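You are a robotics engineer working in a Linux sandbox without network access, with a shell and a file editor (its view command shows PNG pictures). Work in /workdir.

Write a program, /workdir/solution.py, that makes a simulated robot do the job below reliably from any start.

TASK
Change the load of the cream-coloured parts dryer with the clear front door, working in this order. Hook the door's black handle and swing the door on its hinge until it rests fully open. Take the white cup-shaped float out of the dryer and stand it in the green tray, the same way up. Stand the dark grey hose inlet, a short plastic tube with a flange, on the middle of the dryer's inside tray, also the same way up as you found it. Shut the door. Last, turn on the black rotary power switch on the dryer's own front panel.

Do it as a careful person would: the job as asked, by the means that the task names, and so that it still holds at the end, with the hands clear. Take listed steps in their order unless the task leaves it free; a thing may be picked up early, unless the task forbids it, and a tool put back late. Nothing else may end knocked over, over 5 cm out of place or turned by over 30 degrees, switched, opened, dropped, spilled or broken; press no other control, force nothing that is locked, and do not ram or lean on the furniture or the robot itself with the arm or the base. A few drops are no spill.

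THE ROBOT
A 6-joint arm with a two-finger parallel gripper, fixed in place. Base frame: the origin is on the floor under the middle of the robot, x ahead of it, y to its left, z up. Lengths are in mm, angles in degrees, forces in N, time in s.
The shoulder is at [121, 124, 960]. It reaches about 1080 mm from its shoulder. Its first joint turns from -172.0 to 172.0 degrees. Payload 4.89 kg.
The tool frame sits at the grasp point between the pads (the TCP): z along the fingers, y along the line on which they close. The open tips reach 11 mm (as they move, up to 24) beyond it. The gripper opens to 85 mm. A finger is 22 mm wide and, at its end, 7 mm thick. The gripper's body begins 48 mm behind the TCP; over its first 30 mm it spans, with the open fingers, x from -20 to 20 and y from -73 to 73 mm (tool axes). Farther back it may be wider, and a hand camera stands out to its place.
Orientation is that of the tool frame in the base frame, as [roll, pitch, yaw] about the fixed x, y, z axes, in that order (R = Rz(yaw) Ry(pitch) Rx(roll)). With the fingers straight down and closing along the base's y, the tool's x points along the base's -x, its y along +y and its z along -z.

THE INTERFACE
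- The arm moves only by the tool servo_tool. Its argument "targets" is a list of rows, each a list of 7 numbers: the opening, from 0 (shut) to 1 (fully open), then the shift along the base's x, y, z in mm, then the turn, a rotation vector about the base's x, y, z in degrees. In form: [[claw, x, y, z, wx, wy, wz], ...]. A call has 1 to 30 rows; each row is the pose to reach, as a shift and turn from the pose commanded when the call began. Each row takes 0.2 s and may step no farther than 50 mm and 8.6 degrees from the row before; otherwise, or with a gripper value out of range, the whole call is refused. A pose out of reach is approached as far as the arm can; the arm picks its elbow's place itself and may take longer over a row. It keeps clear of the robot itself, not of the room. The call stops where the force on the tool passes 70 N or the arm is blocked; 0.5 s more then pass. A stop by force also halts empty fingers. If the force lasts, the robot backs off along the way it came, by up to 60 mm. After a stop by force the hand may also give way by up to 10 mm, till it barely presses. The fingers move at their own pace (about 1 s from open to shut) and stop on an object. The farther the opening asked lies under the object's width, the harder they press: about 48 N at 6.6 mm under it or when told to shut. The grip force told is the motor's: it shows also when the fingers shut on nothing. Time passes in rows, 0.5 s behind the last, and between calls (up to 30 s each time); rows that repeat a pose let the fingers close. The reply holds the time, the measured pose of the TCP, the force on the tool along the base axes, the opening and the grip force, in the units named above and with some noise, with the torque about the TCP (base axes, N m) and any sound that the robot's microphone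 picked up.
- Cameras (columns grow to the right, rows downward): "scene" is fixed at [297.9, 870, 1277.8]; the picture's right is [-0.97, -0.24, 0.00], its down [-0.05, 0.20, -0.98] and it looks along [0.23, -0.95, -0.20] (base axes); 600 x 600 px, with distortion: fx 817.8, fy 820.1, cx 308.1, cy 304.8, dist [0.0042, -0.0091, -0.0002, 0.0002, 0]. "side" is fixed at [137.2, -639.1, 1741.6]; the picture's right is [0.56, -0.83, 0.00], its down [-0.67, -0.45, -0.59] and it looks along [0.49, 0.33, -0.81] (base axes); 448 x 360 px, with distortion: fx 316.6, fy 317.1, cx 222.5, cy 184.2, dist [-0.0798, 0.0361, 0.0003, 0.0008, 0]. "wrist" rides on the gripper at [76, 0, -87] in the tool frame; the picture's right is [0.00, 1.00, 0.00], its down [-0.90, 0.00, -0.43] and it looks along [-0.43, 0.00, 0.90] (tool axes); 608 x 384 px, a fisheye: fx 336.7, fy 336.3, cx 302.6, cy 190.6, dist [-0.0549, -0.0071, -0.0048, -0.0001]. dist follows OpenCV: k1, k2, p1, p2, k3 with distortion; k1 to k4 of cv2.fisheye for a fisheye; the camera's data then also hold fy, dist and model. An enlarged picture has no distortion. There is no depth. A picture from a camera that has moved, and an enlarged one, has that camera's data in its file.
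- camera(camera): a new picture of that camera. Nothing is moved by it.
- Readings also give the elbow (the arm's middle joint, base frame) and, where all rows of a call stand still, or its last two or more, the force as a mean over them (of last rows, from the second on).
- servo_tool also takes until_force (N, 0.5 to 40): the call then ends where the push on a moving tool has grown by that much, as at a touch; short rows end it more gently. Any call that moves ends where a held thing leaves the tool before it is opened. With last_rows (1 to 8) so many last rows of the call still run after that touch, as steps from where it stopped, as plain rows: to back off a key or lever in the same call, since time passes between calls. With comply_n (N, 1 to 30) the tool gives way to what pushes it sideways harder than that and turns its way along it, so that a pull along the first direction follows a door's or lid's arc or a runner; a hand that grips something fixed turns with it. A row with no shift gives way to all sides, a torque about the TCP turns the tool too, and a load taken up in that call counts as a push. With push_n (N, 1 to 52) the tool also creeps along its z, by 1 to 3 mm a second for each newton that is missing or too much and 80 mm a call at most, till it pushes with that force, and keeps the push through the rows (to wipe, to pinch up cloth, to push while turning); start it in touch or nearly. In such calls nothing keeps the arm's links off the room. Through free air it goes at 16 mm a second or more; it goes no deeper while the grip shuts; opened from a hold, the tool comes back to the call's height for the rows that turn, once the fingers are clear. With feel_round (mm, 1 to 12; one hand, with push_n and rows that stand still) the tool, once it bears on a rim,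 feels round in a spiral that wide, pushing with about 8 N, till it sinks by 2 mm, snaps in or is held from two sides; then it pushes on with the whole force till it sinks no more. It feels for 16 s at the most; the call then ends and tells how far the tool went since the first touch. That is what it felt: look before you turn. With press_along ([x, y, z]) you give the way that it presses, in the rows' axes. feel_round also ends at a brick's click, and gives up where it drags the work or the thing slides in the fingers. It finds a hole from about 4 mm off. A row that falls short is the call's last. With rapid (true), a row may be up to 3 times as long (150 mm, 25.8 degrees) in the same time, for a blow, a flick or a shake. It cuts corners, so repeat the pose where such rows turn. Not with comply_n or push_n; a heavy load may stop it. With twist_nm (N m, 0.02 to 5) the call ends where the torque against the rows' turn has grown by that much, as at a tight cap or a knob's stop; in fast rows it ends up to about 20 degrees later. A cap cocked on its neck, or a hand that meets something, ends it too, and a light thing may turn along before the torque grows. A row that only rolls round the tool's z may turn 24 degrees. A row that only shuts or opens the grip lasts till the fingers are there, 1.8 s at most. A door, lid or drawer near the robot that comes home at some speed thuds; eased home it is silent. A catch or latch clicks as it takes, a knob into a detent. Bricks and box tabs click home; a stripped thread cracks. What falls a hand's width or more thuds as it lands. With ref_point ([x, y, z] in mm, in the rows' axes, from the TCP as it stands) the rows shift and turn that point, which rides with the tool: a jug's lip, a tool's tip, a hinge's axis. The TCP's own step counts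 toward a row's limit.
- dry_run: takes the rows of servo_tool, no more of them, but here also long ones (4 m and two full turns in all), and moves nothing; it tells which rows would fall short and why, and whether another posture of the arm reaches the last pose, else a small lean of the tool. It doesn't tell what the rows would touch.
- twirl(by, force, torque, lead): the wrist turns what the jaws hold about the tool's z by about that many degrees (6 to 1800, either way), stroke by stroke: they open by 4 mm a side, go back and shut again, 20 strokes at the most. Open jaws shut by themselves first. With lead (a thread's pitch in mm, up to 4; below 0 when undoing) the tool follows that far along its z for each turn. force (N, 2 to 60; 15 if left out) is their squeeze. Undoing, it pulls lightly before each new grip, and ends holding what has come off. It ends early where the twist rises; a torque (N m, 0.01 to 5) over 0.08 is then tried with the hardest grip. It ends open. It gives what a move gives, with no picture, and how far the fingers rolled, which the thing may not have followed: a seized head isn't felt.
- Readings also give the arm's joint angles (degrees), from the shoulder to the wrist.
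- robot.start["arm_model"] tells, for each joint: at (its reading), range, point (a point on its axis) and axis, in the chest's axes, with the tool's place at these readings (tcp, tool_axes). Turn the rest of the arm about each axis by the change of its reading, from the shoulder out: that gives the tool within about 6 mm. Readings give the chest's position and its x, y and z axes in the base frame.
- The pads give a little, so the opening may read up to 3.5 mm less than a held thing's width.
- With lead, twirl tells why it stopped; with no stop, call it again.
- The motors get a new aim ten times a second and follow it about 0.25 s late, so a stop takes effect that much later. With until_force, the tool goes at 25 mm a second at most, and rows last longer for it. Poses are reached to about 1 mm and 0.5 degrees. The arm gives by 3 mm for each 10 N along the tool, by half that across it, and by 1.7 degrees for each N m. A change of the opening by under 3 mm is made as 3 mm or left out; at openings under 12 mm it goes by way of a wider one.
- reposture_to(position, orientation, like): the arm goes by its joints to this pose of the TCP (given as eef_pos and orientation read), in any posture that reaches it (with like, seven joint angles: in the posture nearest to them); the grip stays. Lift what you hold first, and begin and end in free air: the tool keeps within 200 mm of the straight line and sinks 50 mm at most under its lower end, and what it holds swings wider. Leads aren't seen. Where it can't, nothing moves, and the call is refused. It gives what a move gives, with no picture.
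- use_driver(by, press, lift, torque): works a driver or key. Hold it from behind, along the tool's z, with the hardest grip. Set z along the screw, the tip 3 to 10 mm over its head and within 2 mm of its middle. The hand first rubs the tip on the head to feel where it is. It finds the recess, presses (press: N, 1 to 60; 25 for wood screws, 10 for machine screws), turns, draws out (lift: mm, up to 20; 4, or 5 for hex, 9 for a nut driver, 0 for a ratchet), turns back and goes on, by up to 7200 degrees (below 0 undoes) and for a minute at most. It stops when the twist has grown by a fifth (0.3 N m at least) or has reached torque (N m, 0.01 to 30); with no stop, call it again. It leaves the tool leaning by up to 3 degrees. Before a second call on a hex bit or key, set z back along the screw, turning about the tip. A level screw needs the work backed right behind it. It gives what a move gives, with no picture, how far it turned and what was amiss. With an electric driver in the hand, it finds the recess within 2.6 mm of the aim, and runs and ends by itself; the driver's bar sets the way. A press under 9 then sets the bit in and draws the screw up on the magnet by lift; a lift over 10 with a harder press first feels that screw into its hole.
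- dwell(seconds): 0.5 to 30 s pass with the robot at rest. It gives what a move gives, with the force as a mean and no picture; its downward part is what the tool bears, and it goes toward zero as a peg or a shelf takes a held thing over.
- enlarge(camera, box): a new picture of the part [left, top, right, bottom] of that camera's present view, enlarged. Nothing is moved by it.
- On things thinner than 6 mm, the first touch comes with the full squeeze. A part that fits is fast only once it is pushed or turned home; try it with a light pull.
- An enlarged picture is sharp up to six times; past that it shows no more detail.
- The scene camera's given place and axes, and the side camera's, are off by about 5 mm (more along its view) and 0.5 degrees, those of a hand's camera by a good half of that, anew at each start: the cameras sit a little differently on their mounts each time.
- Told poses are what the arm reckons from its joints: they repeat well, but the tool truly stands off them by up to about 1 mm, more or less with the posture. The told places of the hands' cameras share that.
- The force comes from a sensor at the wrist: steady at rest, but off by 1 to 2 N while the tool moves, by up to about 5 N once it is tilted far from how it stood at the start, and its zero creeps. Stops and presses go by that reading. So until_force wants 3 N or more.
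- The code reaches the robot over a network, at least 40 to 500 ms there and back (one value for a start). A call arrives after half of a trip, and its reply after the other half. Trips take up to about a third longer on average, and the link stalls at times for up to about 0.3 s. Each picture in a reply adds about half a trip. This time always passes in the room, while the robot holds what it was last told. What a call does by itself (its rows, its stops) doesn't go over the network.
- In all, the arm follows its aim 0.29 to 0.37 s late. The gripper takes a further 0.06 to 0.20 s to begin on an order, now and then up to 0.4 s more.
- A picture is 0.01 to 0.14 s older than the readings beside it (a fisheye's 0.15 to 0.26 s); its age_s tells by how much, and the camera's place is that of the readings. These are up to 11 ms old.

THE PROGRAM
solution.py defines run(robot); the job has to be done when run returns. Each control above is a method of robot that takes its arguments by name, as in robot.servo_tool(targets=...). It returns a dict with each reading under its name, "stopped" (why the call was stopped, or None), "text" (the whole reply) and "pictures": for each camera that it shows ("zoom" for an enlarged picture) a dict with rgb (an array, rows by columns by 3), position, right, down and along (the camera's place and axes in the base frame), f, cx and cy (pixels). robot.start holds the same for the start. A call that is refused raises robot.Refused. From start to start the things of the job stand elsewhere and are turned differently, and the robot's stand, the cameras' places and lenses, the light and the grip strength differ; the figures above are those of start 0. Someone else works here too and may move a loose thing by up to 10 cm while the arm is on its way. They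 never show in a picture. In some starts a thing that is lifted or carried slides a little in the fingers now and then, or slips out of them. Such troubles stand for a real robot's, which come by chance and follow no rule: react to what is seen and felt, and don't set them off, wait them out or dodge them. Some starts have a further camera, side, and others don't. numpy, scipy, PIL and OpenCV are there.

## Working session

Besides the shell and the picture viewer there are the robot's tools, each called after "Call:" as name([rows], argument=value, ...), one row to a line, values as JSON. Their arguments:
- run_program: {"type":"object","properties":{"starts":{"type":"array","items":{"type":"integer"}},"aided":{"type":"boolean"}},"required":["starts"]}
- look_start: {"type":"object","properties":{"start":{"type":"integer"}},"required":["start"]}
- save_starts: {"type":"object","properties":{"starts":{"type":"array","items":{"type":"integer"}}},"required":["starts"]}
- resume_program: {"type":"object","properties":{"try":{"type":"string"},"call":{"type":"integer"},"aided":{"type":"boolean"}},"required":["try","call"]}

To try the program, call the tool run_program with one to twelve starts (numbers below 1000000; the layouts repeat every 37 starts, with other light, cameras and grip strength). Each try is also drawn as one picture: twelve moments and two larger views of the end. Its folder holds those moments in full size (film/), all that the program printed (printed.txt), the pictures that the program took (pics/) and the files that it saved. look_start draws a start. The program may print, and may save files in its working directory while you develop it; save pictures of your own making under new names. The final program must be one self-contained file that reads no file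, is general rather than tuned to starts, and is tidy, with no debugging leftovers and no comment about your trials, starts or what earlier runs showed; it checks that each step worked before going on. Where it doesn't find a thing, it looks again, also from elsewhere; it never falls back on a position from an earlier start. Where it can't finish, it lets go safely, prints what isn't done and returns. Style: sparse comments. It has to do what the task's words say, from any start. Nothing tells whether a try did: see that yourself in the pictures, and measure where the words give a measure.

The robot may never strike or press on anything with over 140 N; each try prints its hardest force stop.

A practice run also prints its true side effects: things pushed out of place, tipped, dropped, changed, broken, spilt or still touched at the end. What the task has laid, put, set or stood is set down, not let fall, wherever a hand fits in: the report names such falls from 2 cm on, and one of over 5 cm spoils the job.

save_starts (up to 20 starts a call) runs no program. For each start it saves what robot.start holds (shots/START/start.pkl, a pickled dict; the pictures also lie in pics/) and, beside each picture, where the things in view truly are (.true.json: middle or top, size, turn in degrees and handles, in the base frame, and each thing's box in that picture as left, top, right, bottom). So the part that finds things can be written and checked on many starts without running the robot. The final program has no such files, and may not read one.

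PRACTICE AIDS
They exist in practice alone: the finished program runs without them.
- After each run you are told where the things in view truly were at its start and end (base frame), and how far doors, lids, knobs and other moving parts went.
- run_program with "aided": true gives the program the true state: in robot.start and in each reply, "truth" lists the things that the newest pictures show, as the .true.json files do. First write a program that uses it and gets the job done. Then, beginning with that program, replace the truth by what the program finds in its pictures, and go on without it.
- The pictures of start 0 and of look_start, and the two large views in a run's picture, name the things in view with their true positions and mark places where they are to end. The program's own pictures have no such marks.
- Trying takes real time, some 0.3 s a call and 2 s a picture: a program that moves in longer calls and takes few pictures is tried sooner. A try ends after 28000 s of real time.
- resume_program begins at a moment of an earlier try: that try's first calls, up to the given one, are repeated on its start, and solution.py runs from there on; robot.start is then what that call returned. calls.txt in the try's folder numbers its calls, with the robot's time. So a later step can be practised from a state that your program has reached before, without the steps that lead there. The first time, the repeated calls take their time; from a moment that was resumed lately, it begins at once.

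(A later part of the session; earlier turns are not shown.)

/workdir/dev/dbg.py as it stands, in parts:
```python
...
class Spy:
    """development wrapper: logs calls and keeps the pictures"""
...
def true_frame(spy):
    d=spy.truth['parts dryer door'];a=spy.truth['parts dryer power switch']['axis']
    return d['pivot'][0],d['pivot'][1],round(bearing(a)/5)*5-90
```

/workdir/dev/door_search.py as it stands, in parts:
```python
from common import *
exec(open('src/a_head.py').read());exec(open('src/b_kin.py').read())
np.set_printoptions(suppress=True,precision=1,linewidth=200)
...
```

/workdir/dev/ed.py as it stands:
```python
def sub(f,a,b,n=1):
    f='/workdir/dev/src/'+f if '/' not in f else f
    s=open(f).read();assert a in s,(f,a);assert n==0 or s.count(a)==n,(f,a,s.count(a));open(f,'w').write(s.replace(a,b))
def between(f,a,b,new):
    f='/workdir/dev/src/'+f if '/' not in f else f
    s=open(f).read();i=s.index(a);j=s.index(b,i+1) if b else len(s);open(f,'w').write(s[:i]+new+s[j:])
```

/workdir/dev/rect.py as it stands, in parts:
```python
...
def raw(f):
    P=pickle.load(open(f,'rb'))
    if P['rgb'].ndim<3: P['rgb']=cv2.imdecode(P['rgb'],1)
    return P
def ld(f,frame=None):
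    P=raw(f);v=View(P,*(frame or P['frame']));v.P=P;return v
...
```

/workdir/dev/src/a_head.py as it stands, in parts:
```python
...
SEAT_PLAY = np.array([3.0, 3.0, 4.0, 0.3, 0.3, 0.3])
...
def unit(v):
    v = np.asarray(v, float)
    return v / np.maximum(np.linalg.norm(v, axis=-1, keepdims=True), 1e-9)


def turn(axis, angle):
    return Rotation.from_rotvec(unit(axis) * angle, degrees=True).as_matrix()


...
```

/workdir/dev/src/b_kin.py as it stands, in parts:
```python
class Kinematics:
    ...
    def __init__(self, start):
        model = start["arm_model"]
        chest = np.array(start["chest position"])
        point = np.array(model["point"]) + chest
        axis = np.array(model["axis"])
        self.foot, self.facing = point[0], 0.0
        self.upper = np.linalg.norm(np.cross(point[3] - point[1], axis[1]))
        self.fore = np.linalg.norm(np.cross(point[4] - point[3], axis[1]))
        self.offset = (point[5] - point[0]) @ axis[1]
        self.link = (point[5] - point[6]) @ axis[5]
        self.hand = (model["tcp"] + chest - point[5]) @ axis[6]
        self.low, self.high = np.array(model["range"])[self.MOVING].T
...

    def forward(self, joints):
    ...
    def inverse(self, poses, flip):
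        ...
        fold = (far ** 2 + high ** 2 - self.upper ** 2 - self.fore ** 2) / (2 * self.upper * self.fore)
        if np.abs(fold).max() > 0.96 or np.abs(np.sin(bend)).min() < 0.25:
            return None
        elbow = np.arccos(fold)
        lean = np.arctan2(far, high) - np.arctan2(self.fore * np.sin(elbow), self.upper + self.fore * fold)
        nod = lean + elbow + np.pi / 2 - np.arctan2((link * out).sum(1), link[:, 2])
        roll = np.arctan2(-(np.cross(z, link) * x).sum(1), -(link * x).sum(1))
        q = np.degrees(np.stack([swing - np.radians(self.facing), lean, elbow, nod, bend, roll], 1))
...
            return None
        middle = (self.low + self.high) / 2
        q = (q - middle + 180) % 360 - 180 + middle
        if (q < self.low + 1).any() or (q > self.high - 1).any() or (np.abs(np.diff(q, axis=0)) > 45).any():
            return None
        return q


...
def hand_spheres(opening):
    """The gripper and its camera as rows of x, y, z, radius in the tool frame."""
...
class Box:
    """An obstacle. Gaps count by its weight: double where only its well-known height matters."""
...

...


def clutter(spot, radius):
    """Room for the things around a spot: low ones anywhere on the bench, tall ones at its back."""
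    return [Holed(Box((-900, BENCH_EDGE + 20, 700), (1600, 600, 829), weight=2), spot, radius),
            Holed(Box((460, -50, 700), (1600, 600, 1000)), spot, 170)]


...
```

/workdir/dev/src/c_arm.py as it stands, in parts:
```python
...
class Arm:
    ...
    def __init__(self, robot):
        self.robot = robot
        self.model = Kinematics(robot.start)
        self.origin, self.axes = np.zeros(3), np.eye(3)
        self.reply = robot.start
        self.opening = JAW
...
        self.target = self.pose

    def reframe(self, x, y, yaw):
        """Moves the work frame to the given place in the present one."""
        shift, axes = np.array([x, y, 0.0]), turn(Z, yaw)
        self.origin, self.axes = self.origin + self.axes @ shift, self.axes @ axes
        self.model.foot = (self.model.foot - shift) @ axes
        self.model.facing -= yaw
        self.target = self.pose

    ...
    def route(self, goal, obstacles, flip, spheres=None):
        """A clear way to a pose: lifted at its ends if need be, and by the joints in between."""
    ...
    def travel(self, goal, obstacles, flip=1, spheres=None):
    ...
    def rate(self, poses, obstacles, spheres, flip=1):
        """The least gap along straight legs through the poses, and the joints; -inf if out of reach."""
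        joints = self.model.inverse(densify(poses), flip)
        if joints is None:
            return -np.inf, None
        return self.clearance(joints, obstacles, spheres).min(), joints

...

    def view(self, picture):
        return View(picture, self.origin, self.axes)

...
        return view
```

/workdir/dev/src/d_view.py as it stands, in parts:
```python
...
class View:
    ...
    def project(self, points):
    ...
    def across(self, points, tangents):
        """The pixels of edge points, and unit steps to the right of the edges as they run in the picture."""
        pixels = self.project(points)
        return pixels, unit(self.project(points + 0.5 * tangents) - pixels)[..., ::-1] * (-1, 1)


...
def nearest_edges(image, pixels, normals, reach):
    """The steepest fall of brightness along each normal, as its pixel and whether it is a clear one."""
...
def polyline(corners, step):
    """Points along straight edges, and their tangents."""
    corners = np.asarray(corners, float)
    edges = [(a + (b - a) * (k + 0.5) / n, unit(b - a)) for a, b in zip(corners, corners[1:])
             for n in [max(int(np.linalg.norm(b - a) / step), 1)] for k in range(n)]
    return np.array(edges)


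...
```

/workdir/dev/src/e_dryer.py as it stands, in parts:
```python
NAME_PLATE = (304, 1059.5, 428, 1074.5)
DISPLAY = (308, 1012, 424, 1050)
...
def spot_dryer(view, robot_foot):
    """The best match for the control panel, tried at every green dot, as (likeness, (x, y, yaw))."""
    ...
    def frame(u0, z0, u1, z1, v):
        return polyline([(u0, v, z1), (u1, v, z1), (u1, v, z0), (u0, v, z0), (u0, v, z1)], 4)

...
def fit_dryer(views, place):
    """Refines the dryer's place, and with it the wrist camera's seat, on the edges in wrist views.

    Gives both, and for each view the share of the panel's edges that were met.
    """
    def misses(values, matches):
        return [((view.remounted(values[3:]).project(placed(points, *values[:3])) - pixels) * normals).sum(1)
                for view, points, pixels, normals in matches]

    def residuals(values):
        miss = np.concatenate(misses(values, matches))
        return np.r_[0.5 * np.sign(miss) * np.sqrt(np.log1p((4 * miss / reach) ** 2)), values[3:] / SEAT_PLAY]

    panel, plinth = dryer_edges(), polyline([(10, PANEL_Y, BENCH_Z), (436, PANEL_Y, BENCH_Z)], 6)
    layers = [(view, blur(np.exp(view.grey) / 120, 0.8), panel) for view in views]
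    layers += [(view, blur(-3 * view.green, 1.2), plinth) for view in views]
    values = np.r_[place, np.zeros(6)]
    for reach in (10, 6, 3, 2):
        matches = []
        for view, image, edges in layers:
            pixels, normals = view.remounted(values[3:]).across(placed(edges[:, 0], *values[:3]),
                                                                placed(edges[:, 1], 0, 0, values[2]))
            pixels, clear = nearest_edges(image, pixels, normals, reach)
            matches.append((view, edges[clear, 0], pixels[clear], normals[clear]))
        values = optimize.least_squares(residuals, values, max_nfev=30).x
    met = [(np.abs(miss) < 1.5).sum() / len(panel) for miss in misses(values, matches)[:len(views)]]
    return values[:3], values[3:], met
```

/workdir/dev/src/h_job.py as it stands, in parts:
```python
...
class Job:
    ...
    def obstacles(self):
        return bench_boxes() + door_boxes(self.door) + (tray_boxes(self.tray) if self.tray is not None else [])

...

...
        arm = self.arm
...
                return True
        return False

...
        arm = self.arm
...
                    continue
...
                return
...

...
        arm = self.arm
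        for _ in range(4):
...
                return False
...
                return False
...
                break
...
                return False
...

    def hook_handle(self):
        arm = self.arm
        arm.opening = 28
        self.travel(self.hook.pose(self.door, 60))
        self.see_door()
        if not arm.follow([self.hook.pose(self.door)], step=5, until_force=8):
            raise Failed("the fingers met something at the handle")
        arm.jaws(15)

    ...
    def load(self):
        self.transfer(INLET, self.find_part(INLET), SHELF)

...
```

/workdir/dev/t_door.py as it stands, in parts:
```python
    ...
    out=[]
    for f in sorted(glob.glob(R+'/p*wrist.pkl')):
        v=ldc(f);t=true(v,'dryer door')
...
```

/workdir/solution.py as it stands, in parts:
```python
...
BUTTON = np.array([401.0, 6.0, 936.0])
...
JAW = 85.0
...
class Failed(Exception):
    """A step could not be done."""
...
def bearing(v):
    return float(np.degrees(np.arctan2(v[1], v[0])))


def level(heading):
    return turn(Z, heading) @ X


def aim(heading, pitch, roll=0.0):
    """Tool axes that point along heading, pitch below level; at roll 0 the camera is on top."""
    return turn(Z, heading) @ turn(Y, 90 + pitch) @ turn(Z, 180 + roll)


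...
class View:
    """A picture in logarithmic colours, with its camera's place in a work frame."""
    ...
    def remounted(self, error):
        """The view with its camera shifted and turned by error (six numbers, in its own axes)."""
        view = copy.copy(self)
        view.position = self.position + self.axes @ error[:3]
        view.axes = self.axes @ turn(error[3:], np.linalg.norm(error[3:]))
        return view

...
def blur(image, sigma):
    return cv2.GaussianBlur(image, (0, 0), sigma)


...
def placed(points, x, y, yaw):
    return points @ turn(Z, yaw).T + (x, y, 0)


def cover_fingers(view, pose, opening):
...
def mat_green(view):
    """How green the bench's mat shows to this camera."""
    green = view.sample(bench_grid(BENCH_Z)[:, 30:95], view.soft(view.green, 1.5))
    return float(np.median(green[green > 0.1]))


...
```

```bash
cd /workdir/dev; python - <<'E'
from ed import *
between('c_arm.py','    def view(self, picture):',None,'''    def picture(self, camera="wrist"):
        self.reply = self.robot.dwell(seconds=0.5)  # pictures are older than their readings
        return self.robot.camera(camera=camera)["pictures"][camera]

    def view(self, picture):
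        return View(picture, self.origin, self.axes)

    def look(self):
        view = self.view(self.picture()).remounted(self.seat)
        cover_fingers(view, self.pose, self.width)
        return view


''')
sub('c_arm.py','''        self.opening = JAW
''','''        self.opening = JAW
        self.seat = np.zeros(6)
''')
sub('b_kin.py','''        self.high[2] = min(self.high[2], 155.0)  # folded further, the wrist meets the robot's base
''','''        self.high[2] = 155.0  # folded further, the wrist meets the robot's base
        self.low[0], self.high[0] = -104.0, 104.0  # swung further, the arm meets the mast behind it
''')
sub('b_kin.py','''        middle = (self.low + self.high) / 2
''','''        if ((q[:, 1] < -14) & (q[:, 0] > 15)).any():  # the elbow would meet the mast
            return None
        middle = (self.low + self.high) / 2
''')
sub('e_dryer.py','blur(view.grey, 0.8), panel','blur(np.exp(view.grey) / 120, 0.8), panel')
sub('h_job.py','''    def hook_handle(self):''','''    def go_near(self, tcp, heading, pitch, roll, obstacles):
        """Goes to a viewpoint, turned aside as far as the arm needs."""
        arm = self.arm
        for aside in (0, -10, 10, -20, 20, -35, 35, -50, 50):
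            pose = np.array(tcp, float), aim(heading + aside, pitch, roll)
            gap, joints = arm.rate([pose], obstacles, hand_spheres(arm.opening))
            if gap > 12 and abs(joints[0, 5]) < 171 and arm.route(pose, obstacles, 1) is not None:
                arm.travel(pose, obstacles)
                return True
        return False

    def locate_dryer(self):
        arm = self.arm
        pictures = list(arm.reply["pictures"].values())
        for swing in (None, 0, -40, -80, 40, 80):
            if swing is not None:
                heading = arm.model.facing + swing
                if not self.go_near(arm.model.foot + 430 * level(heading) + 240 * Z, heading, 55, 180, [UNKNOWN]):
                    continue
                pictures = [arm.picture(), arm.picture("scene")]
            likeness, place = max((spot_dryer(arm.view(p), arm.model.foot) for p in pictures), key=lambda s: s[0])
            if likeness > 0.62 and self.measure_dryer(place):
                return
        raise Failed("the dryer was not found")

    def measure_dryer(self, place):
        arm = self.arm
        for _ in range(4):
            arm.reframe(*place)
            if not self.go_near((330, -330, 1150), 90, 60, 180, [UNKNOWN]):
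                return False
            pictures = [arm.picture()]
            likeness, place = spot_dryer(arm.view(pictures[0]), arm.model.foot)
            if likeness < 0.62:
                return False
            if np.linalg.norm(placed(BUTTON, *place) - BUTTON) < 60 and level(place[2])[0] > 0.98:
                break
        for viewpoint in (((390, -135, 1020), 105, 42, 180), ((345, -150, 1030), 95, 30, 90), None):
            place, arm.seat, met = fit_dryer([arm.view(p) for p in pictures], place)
            if min(met) < 0.5:
                return False
            arm.reframe(*place)
            place = (0, 0, 0)
            if viewpoint and self.go_near(*viewpoint, self.obstacles()):
                pictures.append(arm.picture())
        self.mat = mat_green(arm.view(pictures[0]))
        return len(pictures) > 1

    def hook_handle(self):''')
sub('b_kin.py','''def clutter(''','''UNKNOWN = Box((-3000, -3000, 0), (3000, 3000, 1090))


def clutter(''')
E
cat > e4.py <<'E'
def run(robot):
    try: run_(robot)
    finally: print(" "*2500)
def run_(robot):
    robot=Spy(robot);j=Job(robot);arm=robot.arm=j.arm
    j.locate_dryer()
    print('FRAME',arm.origin,bearing(arm.axes[:,0]),true_frame(robot),arm.seat)
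    j.go_near((420,-170,1130),115,15,0,j.obstacles()) and arm.picture()
    j.go_near((300,-110,1010),75,10,60,j.obstacles()) and arm.picture()
E
cat src/*.py dbg.py e4.py > ../solution.py
cat > t.py <<'E'
from rect import *
import common
class Rb:
    pass
for i in range(37):
    s,T=common.load(i);o,A,ang=common.frame(T);r=Rb();r.start=s;j=Job(r);arm=j.arm;arm.reframe(o[0],o[1],ang-90)
    pose=np.array([330,-330,1150.]),aim(90,60,180)
    g,q=arm.rate([pose],[UNKNOWN],hand_spheres(85));print(i,round(g),arm.route(pose,[UNKNOWN],1) is not None,end='; ')
for sw in (0,-40,-80,40,80):
    h=arm.model.facing+sw;print(arm.rate([(arm.model.foot + 430 * level(h) + 240 * Z,aim(h,55,180))],[UNKNOWN],hand_spheres(85)))
E
python t.py
```

```text
0 46 True; 1 46 True; 2 46 True; 3 46 True; 4 46 True; 5 46 True; 6 46 True; 7 46 True; 8 46 True; 9 46 True; 10 46 True; 11 46 True; 12 46 True; 13 46 True; 14 46 True; 15 46 True; 16 46 True; 17 46 True; 18 46 True; 19 46 True; 20 46 True; 21 46 True; 22 46 True; 23 46 True; 24 46 True; 25 46 True; 26 46 True; 27 46 True; 28 46 True; 29 46 True; 30 46 True; 31 46 True; 32 46 True; 33 46 True; 34 46 True; 35 46 True; 36 46 True; (np.float64(95.55453639519988), array([[-27.4, -30.8, 117.8, 118.9,  74.7, -23. ]]))
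(np.float64(95.55453639519988), array([[-67.4, -30.8, 117.8, 118.9,  74.7, -23. ]]))
(-inf, None)
(np.float64(95.55453639519988), array([[ 12.6, -30.8, 117.8, 118.9,  74.7, -23. ]]))
(np.float64(95.55453639519942), array([[ 52.6, -30.8, 117.8, 118.9,  74.7, -23. ]]))
```

```bash
cd /workdir/dev; python - <<'E'
from ed import *
a='''        if ((q[:, 1] < -14) & (q[:, 0] > 15)).any():  # the elbow would meet the mast
            return None
'''
sub('b_kin.py',a,'')
sub('b_kin.py','        return q\n',a+'        return q\n')
sub('h_job.py','430 * level(heading) + 240 * Z','560 * level(heading) + 260 * Z')
E
python t.py | tr ';' '\n' | grep -v "46 True"; cat src/*.py dbg.py e4.py > ../solution.py
```

```text
 (np.float64(95.55453639519988), array([[-27.4, -30.8, 117.8, 118.9,  74.7, -23. ]]))
(np.float64(95.55453639519988), array([[-67.4, -30.8, 117.8, 118.9,  74.7, -23. ]]))
(-inf, None)
(np.float64(95.55453639519988), array([[ 12.6, -30.8, 117.8, 118.9,  74.7, -23. ]]))
(-inf, None)
```

Call:
run_program(starts=[1,31,14,15,16,18,19], aided=true)

```text
start 1: the program ran to its end; ended at 40 s after 17 calls; force stops 0; side effects: none; picture: runs/015_start1/film.png
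truly, at the start (base frame, mm): parts dryer door middle [753.0, -335.0, 968.0], turned to 0.0 degrees (shut 0.0, open 110.0); unwelded float middle [799.0, -415.0, 888.0], turned -144.0 degrees; washing bench good tray top [291.0, -563.0, 808.0], turned 159.0 degrees; hose inlet middle [170.0, -709.0, 821.0], turned 69.0 degrees; parts dryer tray top [827.0, -403.0, 862.0], turned -135.0 degrees; parts dryer power switch middle [622.0, -461.0, 936.0], turned to 0.0 degrees (shut 0.0, open 90.0); oily fan shell middle [873.0, 109.0, 809.0], turned -133.0 degrees
truly, at the end (base frame, mm): parts dryer door middle [753.0, -335.0, 968.0], turned to 0.0 degrees (shut 0.0, open 110.0); unwelded float middle [799.0, -415.0, 888.0], turned -144.0 degrees; washing bench good tray top [291.0, -563.0, 808.0], turned 159.0 degrees; hose inlet middle [170.0, -709.0, 821.0], turned 69.0 degrees; parts dryer power switch middle [622.0, -461.0, 936.0], turned to 0.0 degrees (shut 0.0, open 90.0); parts dryer start button middle [572.0, -517.0, 936.0], slid to -0.0 (shut 0.0, open 4.0); wet washed fan shell middle [460.0, -303.0, 809.0], turned -133.0 degrees; wet washed fan shell middle [386.0, -378.0, 809.0], turned -133.0 degrees; washing bench good tray middle [291.0, -563.0, 825.0], turned 159.0 degrees; parts dryer fan middle [944.0, -520.0, 970.0], turned to 0.0 degrees (shut 0.0, open 360.0)
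truly, parts that move: parts dryer door turns from 0 (shut) to 110 (open) degrees: 0 at the start, 0 to 0 on the way, 0 at the end; parts dryer power switch turns from 0 (shut) to 90 (open) degrees: 0 at the start, 0 to 0 on the way, 0 at the end; parts dryer start button slides from 0 (shut) to 4 (open) mm: -0 at the start, -0 to -0 on the way, -0 at the end; parts dryer fan turns from 0 (shut) to 360 (open) degrees: 0 at the start, 0 to 0 on the way, 0 at the end

start 31: the program ran to its end; ended at 50 s after 21 calls; force stops 0; side effects: none; picture: runs/015_start31/film.png
truly, at the start (base frame, mm): parts dryer door middle [689.0, 329.0, 968.0], turned to 0.0 degrees (shut 0.0, open 110.0); unwelded float middle [737.0, 390.0, 888.0], turned -18.0 degrees; washing bench good tray top [777.0, -30.0, 808.0], turned -166.0 degrees; hose inlet middle [869.0, -223.0, 821.0], turned -58.0 degrees; parts dryer tray top [757.0, 403.0, 862.0], turned -45.0 degrees; parts dryer power switch middle [814.0, 198.0, 936.0], turned to 0.0 degrees (shut 0.0, open 90.0); washing bench good tray middle [777.0, -30.0, 825.0], turned -166.0 degrees; parts dryer start button middle [871.0, 148.0, 936.0], slid to -0.0 (shut 0.0, open 4.0); wet washed fan shell middle [670.0, 158.0, 809.0], turned -42.0 degrees; wet washed fan shell middle [595.0, 232.0, 809.0], turned -43.0 degrees
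truly, at the end (base frame, mm): parts dryer door middle [689.0, 329.0, 968.0], turned to 0.0 degrees (shut 0.0, open 110.0); unwelded float middle [737.0, 390.0, 888.0], turned -18.0 degrees; washing bench good tray top [777.0, -30.0, 808.0], turned -166.0 degrees; hose inlet middle [869.0, -223.0, 821.0], turned -58.0 degrees; parts dryer tray top [757.0, 403.0, 862.0], turned -45.0 degrees; parts dryer power switch middle [814.0, 198.0, 936.0], turned to 0.0 degrees (shut 0.0, open 90.0); parts dryer start button middle [871.0, 148.0, 936.0], slid to -0.0 (shut 0.0, open 4.0); wet washed fan shell middle [670.0, 158.0, 809.0], turned -42.0 degrees; wet washed fan shell middle [595.0, 232.0, 809.0], turned -43.0 degrees; washing bench good tray middle [777.0, -30.0, 825.0], turned -166.0 degrees; parts dryer fan middle [873.0, 520.0, 970.0], turned to 0.0 degrees (shut 0.0, open 360.0)
truly, parts that move: parts dryer door turns from 0 (shut) to 110 (open) degrees: 0 at the start, 0 to 0 on the way, 0 at the end; parts dryer power switch turns from 0 (shut) to 90 (open) degrees: 0 at the start, 0 to 0 on the way, 0 at the end; parts dryer start button slides from 0 (shut) to 4 (open) mm: -0 at the start, -0 to -0 on the way, -0 at the end; parts dryer fan turns from 0 (shut) to 360 (open) degrees: 0 at the start, 0 to 0 on the way, 0 at the end

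start 14: the program ran to its end; ended at 39 s after 17 calls; force stops 0; side effects: none; picture: runs/015_start14/film.png
truly, at the start (base frame, mm): parts dryer door middle [770.0, 295.0, 968.0], turned to 0.0 degrees (shut 0.0, open 110.0); unwelded float middle [889.0, 285.0, 888.0], turned -23.0 degrees; washing bench good tray top [570.0, -88.0, 808.0], turned -94.0 degrees; hose inlet middle [604.0, -270.0, 821.0], turned 141.0 degrees; parts dryer tray top [870.0, 300.0, 862.0], turned -90.0 degrees; parts dryer power switch middle [766.0, 114.0, 936.0], turned to 0.0 degrees (shut 0.0, open 90.0); washing bench good tray middle [570.0, -88.0, 825.0], turned -94.0 degrees; parts dryer start button middle [771.0, 38.0, 936.0], slid to -0.0 (shut 0.0, open 4.0); dirty mould backing plate middle [580.0, -396.0, 813.0], turned -90.0 degrees; sponge middle [780.0, -300.0, 816.0]
truly, at the end (base frame, mm): parts dryer door middle [770.0, 295.0, 968.0], turned to 0.0 degrees (shut 0.0, open 110.0); unwelded float middle [889.0, 285.0, 888.0], turned -23.0 degrees; washing bench good tray top [570.0, -88.0, 808.0], turned -94.0 degrees; hose inlet middle [604.0, -270.0, 821.0], turned 141.0 degrees; parts dryer tray top [870.0, 300.0, 862.0], turned -90.0 degrees; parts dryer power switch middle [766.0, 114.0, 936.0], turned to 0.0 degrees (shut 0.0, open 90.0); parts dryer start button middle [771.0, 38.0, 936.0], slid to -0.0 (shut 0.0, open 4.0); wet washed fan shell middle [540.0, 112.0, 809.0], turned -88.0 degrees; wet washed fan shell middle [540.0, 217.0, 809.0], turned -88.0 degrees; washing bench good tray middle [570.0, -88.0, 825.0], turned -94.0 degrees; parts dryer fan middle [1035.0, 300.0, 970.0], turned to 0.0 degrees (shut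 0.0, open 360.0)
truly, parts that move: parts dryer door turns from 0 (shut) to 110 (open) degrees: 0 at the start, 0 to 0 on the way, 0 at the end; parts dryer power switch turns from 0 (shut) to 90 (open) degrees: 0 at the start, 0 to 0 on the way, 0 at the end; parts dryer start button slides from 0 (shut) to 4 (open) mm: -0 at the start, -0 to -0 on the way, -0 at the end; parts dryer fan turns from 0 (shut) to 360 (open) degrees: 0 at the start, 0 to 0 on the way, 0 at the end

start 15: the program ran to its end; ended at 37 s after 17 calls; force stops 0; side effects: none; picture: runs/015_start15/film.png
truly, at the start (base frame, mm): parts dryer door middle [718.0, -371.0, 968.0], turned to 0.0 degrees (shut 0.0, open 110.0); unwelded float middle [769.0, -441.0, 888.0], turned -63.0 degrees; washing bench good tray top [472.0, -416.0, 808.0], turned -45.0 degrees; hose inlet middle [267.0, -425.0, 821.0], turned -102.0 degrees; parts dryer tray top [792.0, -438.0, 862.0], turned -135.0 degrees; parts dryer power switch middle [587.0, -496.0, 936.0], turned to 0.0 degrees (shut 0.0, open 90.0); wet washed fan shell middle [574.0, -190.0, 809.0], turned -133.0 degrees; washing bench good tray middle [472.0, -416.0, 825.0], turned -45.0 degrees; parts dryer start button middle [537.0, -553.0, 936.0], slid to -0.0 (shut 0.0, open 4.0); wet washed fan shell middle [648.0, -115.0, 809.0], turned -133.0 degrees
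truly, at the end (base frame, mm): parts dryer door middle [718.0, -371.0, 968.0], turned to 0.0 degrees (shut 0.0, open 110.0); unwelded float middle [769.0, -441.0, 888.0], turned -63.0 degrees; washing bench good tray top [472.0, -416.0, 808.0], turned -45.0 degrees; hose inlet middle [267.0, -425.0, 821.0], turned -102.0 degrees; parts dryer tray top [792.0, -438.0, 862.0], turned -135.0 degrees; parts dryer power switch middle [587.0, -496.0, 936.0], turned to 0.0 degrees (shut 0.0, open 90.0); parts dryer start button middle [537.0, -553.0, 936.0], slid to -0.0 (shut 0.0, open 4.0); washing bench good tray middle [472.0, -416.0, 825.0], turned -45.0 degrees; wet washed fan shell middle [574.0, -190.0, 809.0], turned -133.0 degrees; wet washed fan shell middle [648.0, -115.0, 809.0], turned -133.0 degrees; dirty mould backing plate middle [243.0, -577.0, 813.0], turned -135.0 degrees; parts dryer fan middle [909.0, -555.0, 970.0], turned to 0.0 degrees (shut 0.0, open 360.0)
truly, parts that move: parts dryer door turns from 0 (shut) to 110 (open) degrees: 0 at the start, 0 to 0 on the way, 0 at the end; parts dryer power switch turns from 0 (shut) to 90 (open) degrees: 0 at the start, 0 to 0 on the way, 0 at the end; parts dryer start button slides from 0 (shut) to 4 (open) mm: -0 at the start, -0 to -0 on the way, -0 at the end; parts dryer fan turns from 0 (shut) to 360 (open) degrees: 0 at the start, 0 to 0 on the way, 0 at the end

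start 16: the program ran to its end; ended at 40 s after 17 calls; force stops 0; side effects: none; picture: runs/015_start16/film.png
truly, at the start (base frame, mm): parts dryer door middle [753.0, -406.0, 968.0], turned to 0.0 degrees (shut 0.0, open 110.0); unwelded float middle [855.0, -488.0, 888.0], turned -83.0 degrees; washing bench good tray top [513.0, -383.0, 808.0], turned -40.0 degrees; hose inlet middle [414.0, -500.0, 821.0], turned -94.0 degrees; parts dryer tray top [827.0, -474.0, 862.0], turned -135.0 degrees; parts dryer power switch middle [622.0, -531.0, 936.0], turned to 0.0 degrees (shut 0.0, open 90.0)
truly, at the end (base frame, mm): parts dryer door middle [753.0, -406.0, 968.0], turned to 0.0 degrees (shut 0.0, open 110.0); unwelded float middle [855.0, -488.0, 888.0], turned -83.0 degrees; washing bench good tray top [513.0, -383.0, 808.0], turned -40.0 degrees; hose inlet middle [414.0, -500.0, 821.0], turned -94.0 degrees; parts dryer tray top [827.0, -474.0, 862.0], turned -135.0 degrees; parts dryer power switch middle [622.0, -531.0, 936.0], turned to 0.0 degrees (shut 0.0, open 90.0); parts dryer start button middle [572.0, -588.0, 936.0], slid to -0.0 (shut 0.0, open 4.0); washing bench good tray middle [513.0, -383.0, 825.0], turned -40.0 degrees; wet washed fan shell middle [614.0, -221.0, 809.0], turned -133.0 degrees; wet washed fan shell middle [687.0, -147.0, 809.0], turned -133.0 degrees; dirty mould backing plate middle [282.0, -609.0, 813.0], turned -135.0 degrees; parts dryer fan middle [944.0, -590.0, 970.0], turned to 0.0 degrees (shut 0.0, open 360.0)
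truly, parts that move: parts dryer door turns from 0 (shut) to 110 (open) degrees: 0 at the start, 0 to 0 on the way, 0 at the end; parts dryer power switch turns from 0 (shut) to 90 (open) degrees: 0 at the start, 0 to 0 on the way, 0 at the end; parts dryer start button slides from 0 (shut) to 4 (open) mm: -0 at the start, -0 to -0 on the way, -0 at the end; parts dryer fan turns from 0 (shut) to 360 (open) degrees: 0 at the start, 0 to 0 on the way, 0 at the end

start 18: the program ran to its end; ended at 37 s after 17 calls; force stops 0; side effects: none; picture: runs/015_start18/film.png
truly, at the start (base frame, mm): parts dryer door middle [753.0, -335.0, 968.0], turned to 0.0 degrees (shut 0.0, open 110.0); unwelded float middle [836.0, -436.0, 888.0], turned 89.0 degrees; washing bench good tray top [446.0, -342.0, 808.0], turned 50.0 degrees; hose inlet middle [390.0, -532.0, 821.0], turned 42.0 degrees; parts dryer tray top [827.0, -403.0, 862.0], turned -135.0 degrees; parts dryer power switch middle [622.0, -461.0, 936.0], turned to 0.0 degrees (shut 0.0, open 90.0); dirty mould backing plate middle [242.0, -578.0, 813.0], turned -135.0 degrees; clean mould backing plate middle [100.0, -720.0, 813.0], turned -135.0 degrees; parts dryer start button middle [572.0, -517.0, 936.0], slid to -0.0 (shut 0.0, open 4.0)
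truly, at the end (base frame, mm): parts dryer door middle [753.0, -335.0, 968.0], turned to 0.0 degrees (shut 0.0, open 110.0); unwelded float middle [836.0, -436.0, 888.0], turned 89.0 degrees; washing bench good tray top [446.0, -342.0, 808.0], turned 50.0 degrees; hose inlet middle [390.0, -532.0, 821.0], turned 42.0 degrees; parts dryer tray top [827.0, -403.0, 862.0], turned -135.0 degrees; parts dryer power switch middle [622.0, -461.0, 936.0], turned to 0.0 degrees (shut 0.0, open 90.0); parts dryer start button middle [572.0, -517.0, 936.0], slid to -0.0 (shut 0.0, open 4.0); washing bench good tray middle [446.0, -342.0, 825.0], turned 50.0 degrees; wet washed fan shell middle [573.0, -191.0, 809.0], turned -133.0 degrees; wet washed fan shell middle [647.0, -117.0, 809.0], turned -133.0 degrees; parts dryer fan middle [944.0, -520.0, 970.0], turned to 0.0 degrees (shut 0.0, open 360.0); dirty mould backing plate middle [242.0, -578.0, 813.0], turned -135.0 degrees
truly, parts that move: parts dryer door turns from 0 (shut) to 110 (open) degrees: 0 at the start, 0 to 0 on the way, 0 at the end; parts dryer power switch turns from 0 (shut) to 90 (open) degrees: 0 at the start, 0 to 0 on the way, 0 at the end; parts dryer start button slides from 0 (shut) to 4 (open) mm: -0 at the start, -0 to -0 on the way, -0 at the end; parts dryer fan turns from 0 (shut) to 360 (open) degrees: 0 at the start, 0 to 0 on the way, 0 at the end

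start 19: the program ran to its end; ended at 41 s after 17 calls; force stops 0; side effects: none; picture: runs/015_start19/film.png
truly, at the start (base frame, mm): parts dryer door middle [789.0, -371.0, 968.0], turned to 0.0 degrees (shut 0.0, open 110.0); unwelded float middle [898.0, -440.0, 888.0], turned -97.0 degrees; washing bench good tray top [501.0, -492.0, 808.0], turned -60.0 degrees; hose inlet middle [322.0, -425.0, 821.0], turned 46.0 degrees; parts dryer tray top [863.0, -438.0, 862.0], turned -135.0 degrees; parts dryer power switch middle [658.0, -496.0, 936.0], turned to 0.0 degrees (shut 0.0, open 90.0); dirty mould backing plate middle [302.0, -589.0, 813.0], turned -135.0 degrees; clean mould backing plate middle [161.0, -730.0, 813.0], turned -135.0 degrees
truly, at the end (base frame, mm): parts dryer door middle [789.0, -371.0, 968.0], turned to 0.0 degrees (shut 0.0, open 110.0); unwelded float middle [898.0, -440.0, 888.0], turned -97.0 degrees; washing bench good tray top [501.0, -492.0, 808.0], turned -60.0 degrees; hose inlet middle [322.0, -425.0, 821.0], turned 46.0 degrees; parts dryer tray top [863.0, -438.0, 862.0], turned -135.0 degrees; parts dryer power switch middle [658.0, -496.0, 936.0], turned to 0.0 degrees (shut 0.0, open 90.0); parts dryer start button middle [608.0, -553.0, 936.0], slid to -0.0 (shut 0.0, open 4.0); washing bench good tray middle [501.0, -492.0, 825.0], turned -60.0 degrees; wet washed fan shell middle [633.0, -202.0, 809.0], turned -133.0 degrees; wet washed fan shell middle [707.0, -127.0, 809.0], turned -133.0 degrees; dirty mould backing plate middle [302.0, -589.0, 813.0], turned -135.0 degrees; parts dryer fan middle [979.0, -555.0, 970.0], turned to 0.0 degrees (shut 0.0, open 360.0)
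truly, parts that move: parts dryer door turns from 0 (shut) to 110 (open) degrees: 0 at the start, 0 to 0 on the way, 0 at the end; parts dryer power switch turns from 0 (shut) to 90 (open) degrees: 0 at the start, 0 to 0 on the way, 0 at the end; parts dryer start button slides from 0 (shut) to 4 (open) mm: -0 at the start, -0 to -0 on the way, -0 at the end; parts dryer fan turns from 0 (shut) to 360 (open) degrees: 0 at the start, 0 to 0 on the way, 0 at the end
```

```bash
cd /workdir; grep -H FRAME runs/015*/printed.txt | cut -c1-220; ls runs/015_start31
```

```text
runs/015_start1/printed.txt:FRAME [ 853.9 -228.6    0. ] -135.45995046580717 (851.0, -229.0, -135) [ 2.5  0.1 -2.1 -0.1  0.   0.4]
runs/015_start14/printed.txt:FRAME [767.9 440.8   0. ] -90.87788615604737 (764.0, 440.0, -90) [ 4.7  5.  -4.8 -0.1  0.3  0. ]
runs/015_start15/printed.txt:FRAME [ 817.1 -264.1    0. ] -135.3590772812398 (816.0, -264.0, -135) [-2.6  2.  -6.9  0.3  0.4  0.1]
runs/015_start16/printed.txt:FRAME [ 853.3 -300.2    0. ] -135.2441516954258 (851.0, -300.0, -135) [-0.1  3.7 -2.2  0.   0.4  0.2]
runs/015_start18/printed.txt:FRAME [ 856.  -229.8    0. ] -135.8781290403293 (851.0, -229.0, -135) [-2.4  2.8 -5.6 -0.   0.1  0.1]
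runs/015_start19/printed.txt:FRAME [ 892.2 -266.5    0. ] -135.72307273176094 (887.0, -264.0, -135) [ 2.4  0.  -0.  -0.   0.4  0.2]
runs/015_start31/printed.txt:FRAME [584.5 432.4   0. ] -45.85333887887529 (583.0, 427.0, -45) [ 1.5  0.6 -1.6  0.1  0.4 -0. ]
calls.txt
film
film.png
p003_wrist.pkl
p006_wrist.pkl
p009_wrist.pkl
p012_wrist.pkl
p016_wrist.pkl
p021_wrist.pkl
pics
printed.txt
solution.py
```

```bash
cd /workdir/dev; cat >> rect.py <<'E'
def tframe(R):
    T={}
    for f in sorted(glob.glob(R+'/p*wrist.pkl'))[:3]:
        for t in raw(f)['truth']: T[t['name']]=t
    return np.array([*T['parts dryer door']['pivot'][:2],0]),turn(Z,round(bearing(T['parts dryer power switch']['axis'])/5)*5-90)
E
cat > t_bundle.py <<'E'
from rect import *
np.set_printoptions(precision=2)
runs=[]
for R in sorted(glob.glob('/workdir/runs/015*')):
    fr=tframe(R);vv=[ld(f,fr) for f in sorted(glob.glob(R+'/p*wrist.pkl'))[-5:]]
    p,seat,met=fit_dryer(vv,(0,0,0));runs.append([vv,np.r_[p,seat]])
def line(a,b,n): return np.array([(np.add(a,np.subtract(b,a)*(k+.5)/n),unit(np.subtract(b,a))) for k in range(n)])
def fr_(u0,z0,u1,z1,v,n,m):
    c=[(u0,v,z1),(u1,v,z1),(u1,v,z0),(u0,v,z0),(u0,v,z1)];return [line(a,b,k) for a,b,k in zip(c,c[1:],(n,m,n,m))]
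def model(m):
    an=np.linspace(0,2*np.pi,13)
    L=[polyline(np.c_[u+m[14]*np.sin(an),np.full(13,m[13]),m[12]+m[14]*np.cos(an)],4) for u in np.linspace(m[10],m[11],4)]
    return np.concatenate(fr_(*m[:5],30,3)+fr_(*m[5:10],29,9)+L),np.r_[line((10,m[15],800),(275,m[15],800),44),line((322,m[16],800),(410,m[16],800),14)]
m=np.array([*NAME_PLATE,15,*DISPLAY,14,311.5,420.5,997,13.5,6.5,15,15.])
for reach in (4,3,2):
    M=[];E=model(m)
    for i,(vv,x) in enumerate(runs):
        for v in vv:
            for k,im in enumerate((blur(np.exp(v.grey)/120,.8),blur(-3*v.green,1.2))):
                px,n=v.remounted(x[3:]).across(placed(E[k][:,0],*x[:3]),placed(E[k][:,1],0,0,x[2]));px,c=nearest_edges(im,px,n,reach+k);M.append((i,v,k,c,px[c],n[c]))
    def res(a,raw=False):
        E=model(a[:17]);xs=a[17:].reshape(-1,9)
        r=np.concatenate([((v.remounted(xs[i,3:]).project(placed(E[k][c,0],*xs[i,:3]))-px)*n).sum(1) for i,v,k,c,px,n in M])
        if raw: return r
        return np.r_[.5*np.sign(r)*np.sqrt(np.log1p((2*r)**2)),(xs/np.r_[.5,.5,.04,SEAT_PLAY]).ravel()]
    a=optimize.least_squares(res,np.r_[m,np.ravel([x for _,x in runs])],max_nfev=25,x_scale='jac').x;m=a[:17]
    for r,x in zip(runs,a[17:].reshape(-1,9)): r[1]=x
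    print(m,np.median(abs(res(a,1))))
print(a[17:].reshape(-1,9))
E
python t_bundle.py
```

```text
[ 302.34 1058.21  425.22 1073.03   15.49  306.17 1010.43  421.23 1048.06   14.87  309.54  417.94  995.57   13.49    6.39   17.49   19.07] 0.2240241840960092
[ 302.36 1058.2   425.24 1073.02   15.48  306.19 1010.42  421.25 1048.06   14.84  309.58  417.94  995.62   13.28    6.39   17.51   19.04] 0.23576657643371937
[ 302.36 1058.19  425.23 1073.     15.49  306.19 1010.41  421.25 1048.05   14.87  309.59  417.93  995.65   13.28    6.41   17.52   19.05] 0.23137992437647947
[[-0.38 -0.69  0.    2.92 -1.14  0.9  -0.17 -0.03  0.37]
 [ 0.86 -0.25 -0.02  4.84  3.51 -1.77 -0.26  0.32 -0.17]
 [ 1.13 -1.14  0.01 -2.07  0.4  -3.88  0.18  0.26  0.  ]
 [ 0.34 -0.07  0.01  0.83  2.79  1.19 -0.08  0.27  0.13]
 [-0.88  0.02 -0.02 -3.32  1.17 -2.77 -0.19  0.28  0.09]
 [ 0.13  1.53  0.01  2.55 -0.66  2.84 -0.07  0.43  0.13]
 [-1.18  0.61  0.01  1.07 -0.4   1.74  0.03  0.52 -0.15]]
```

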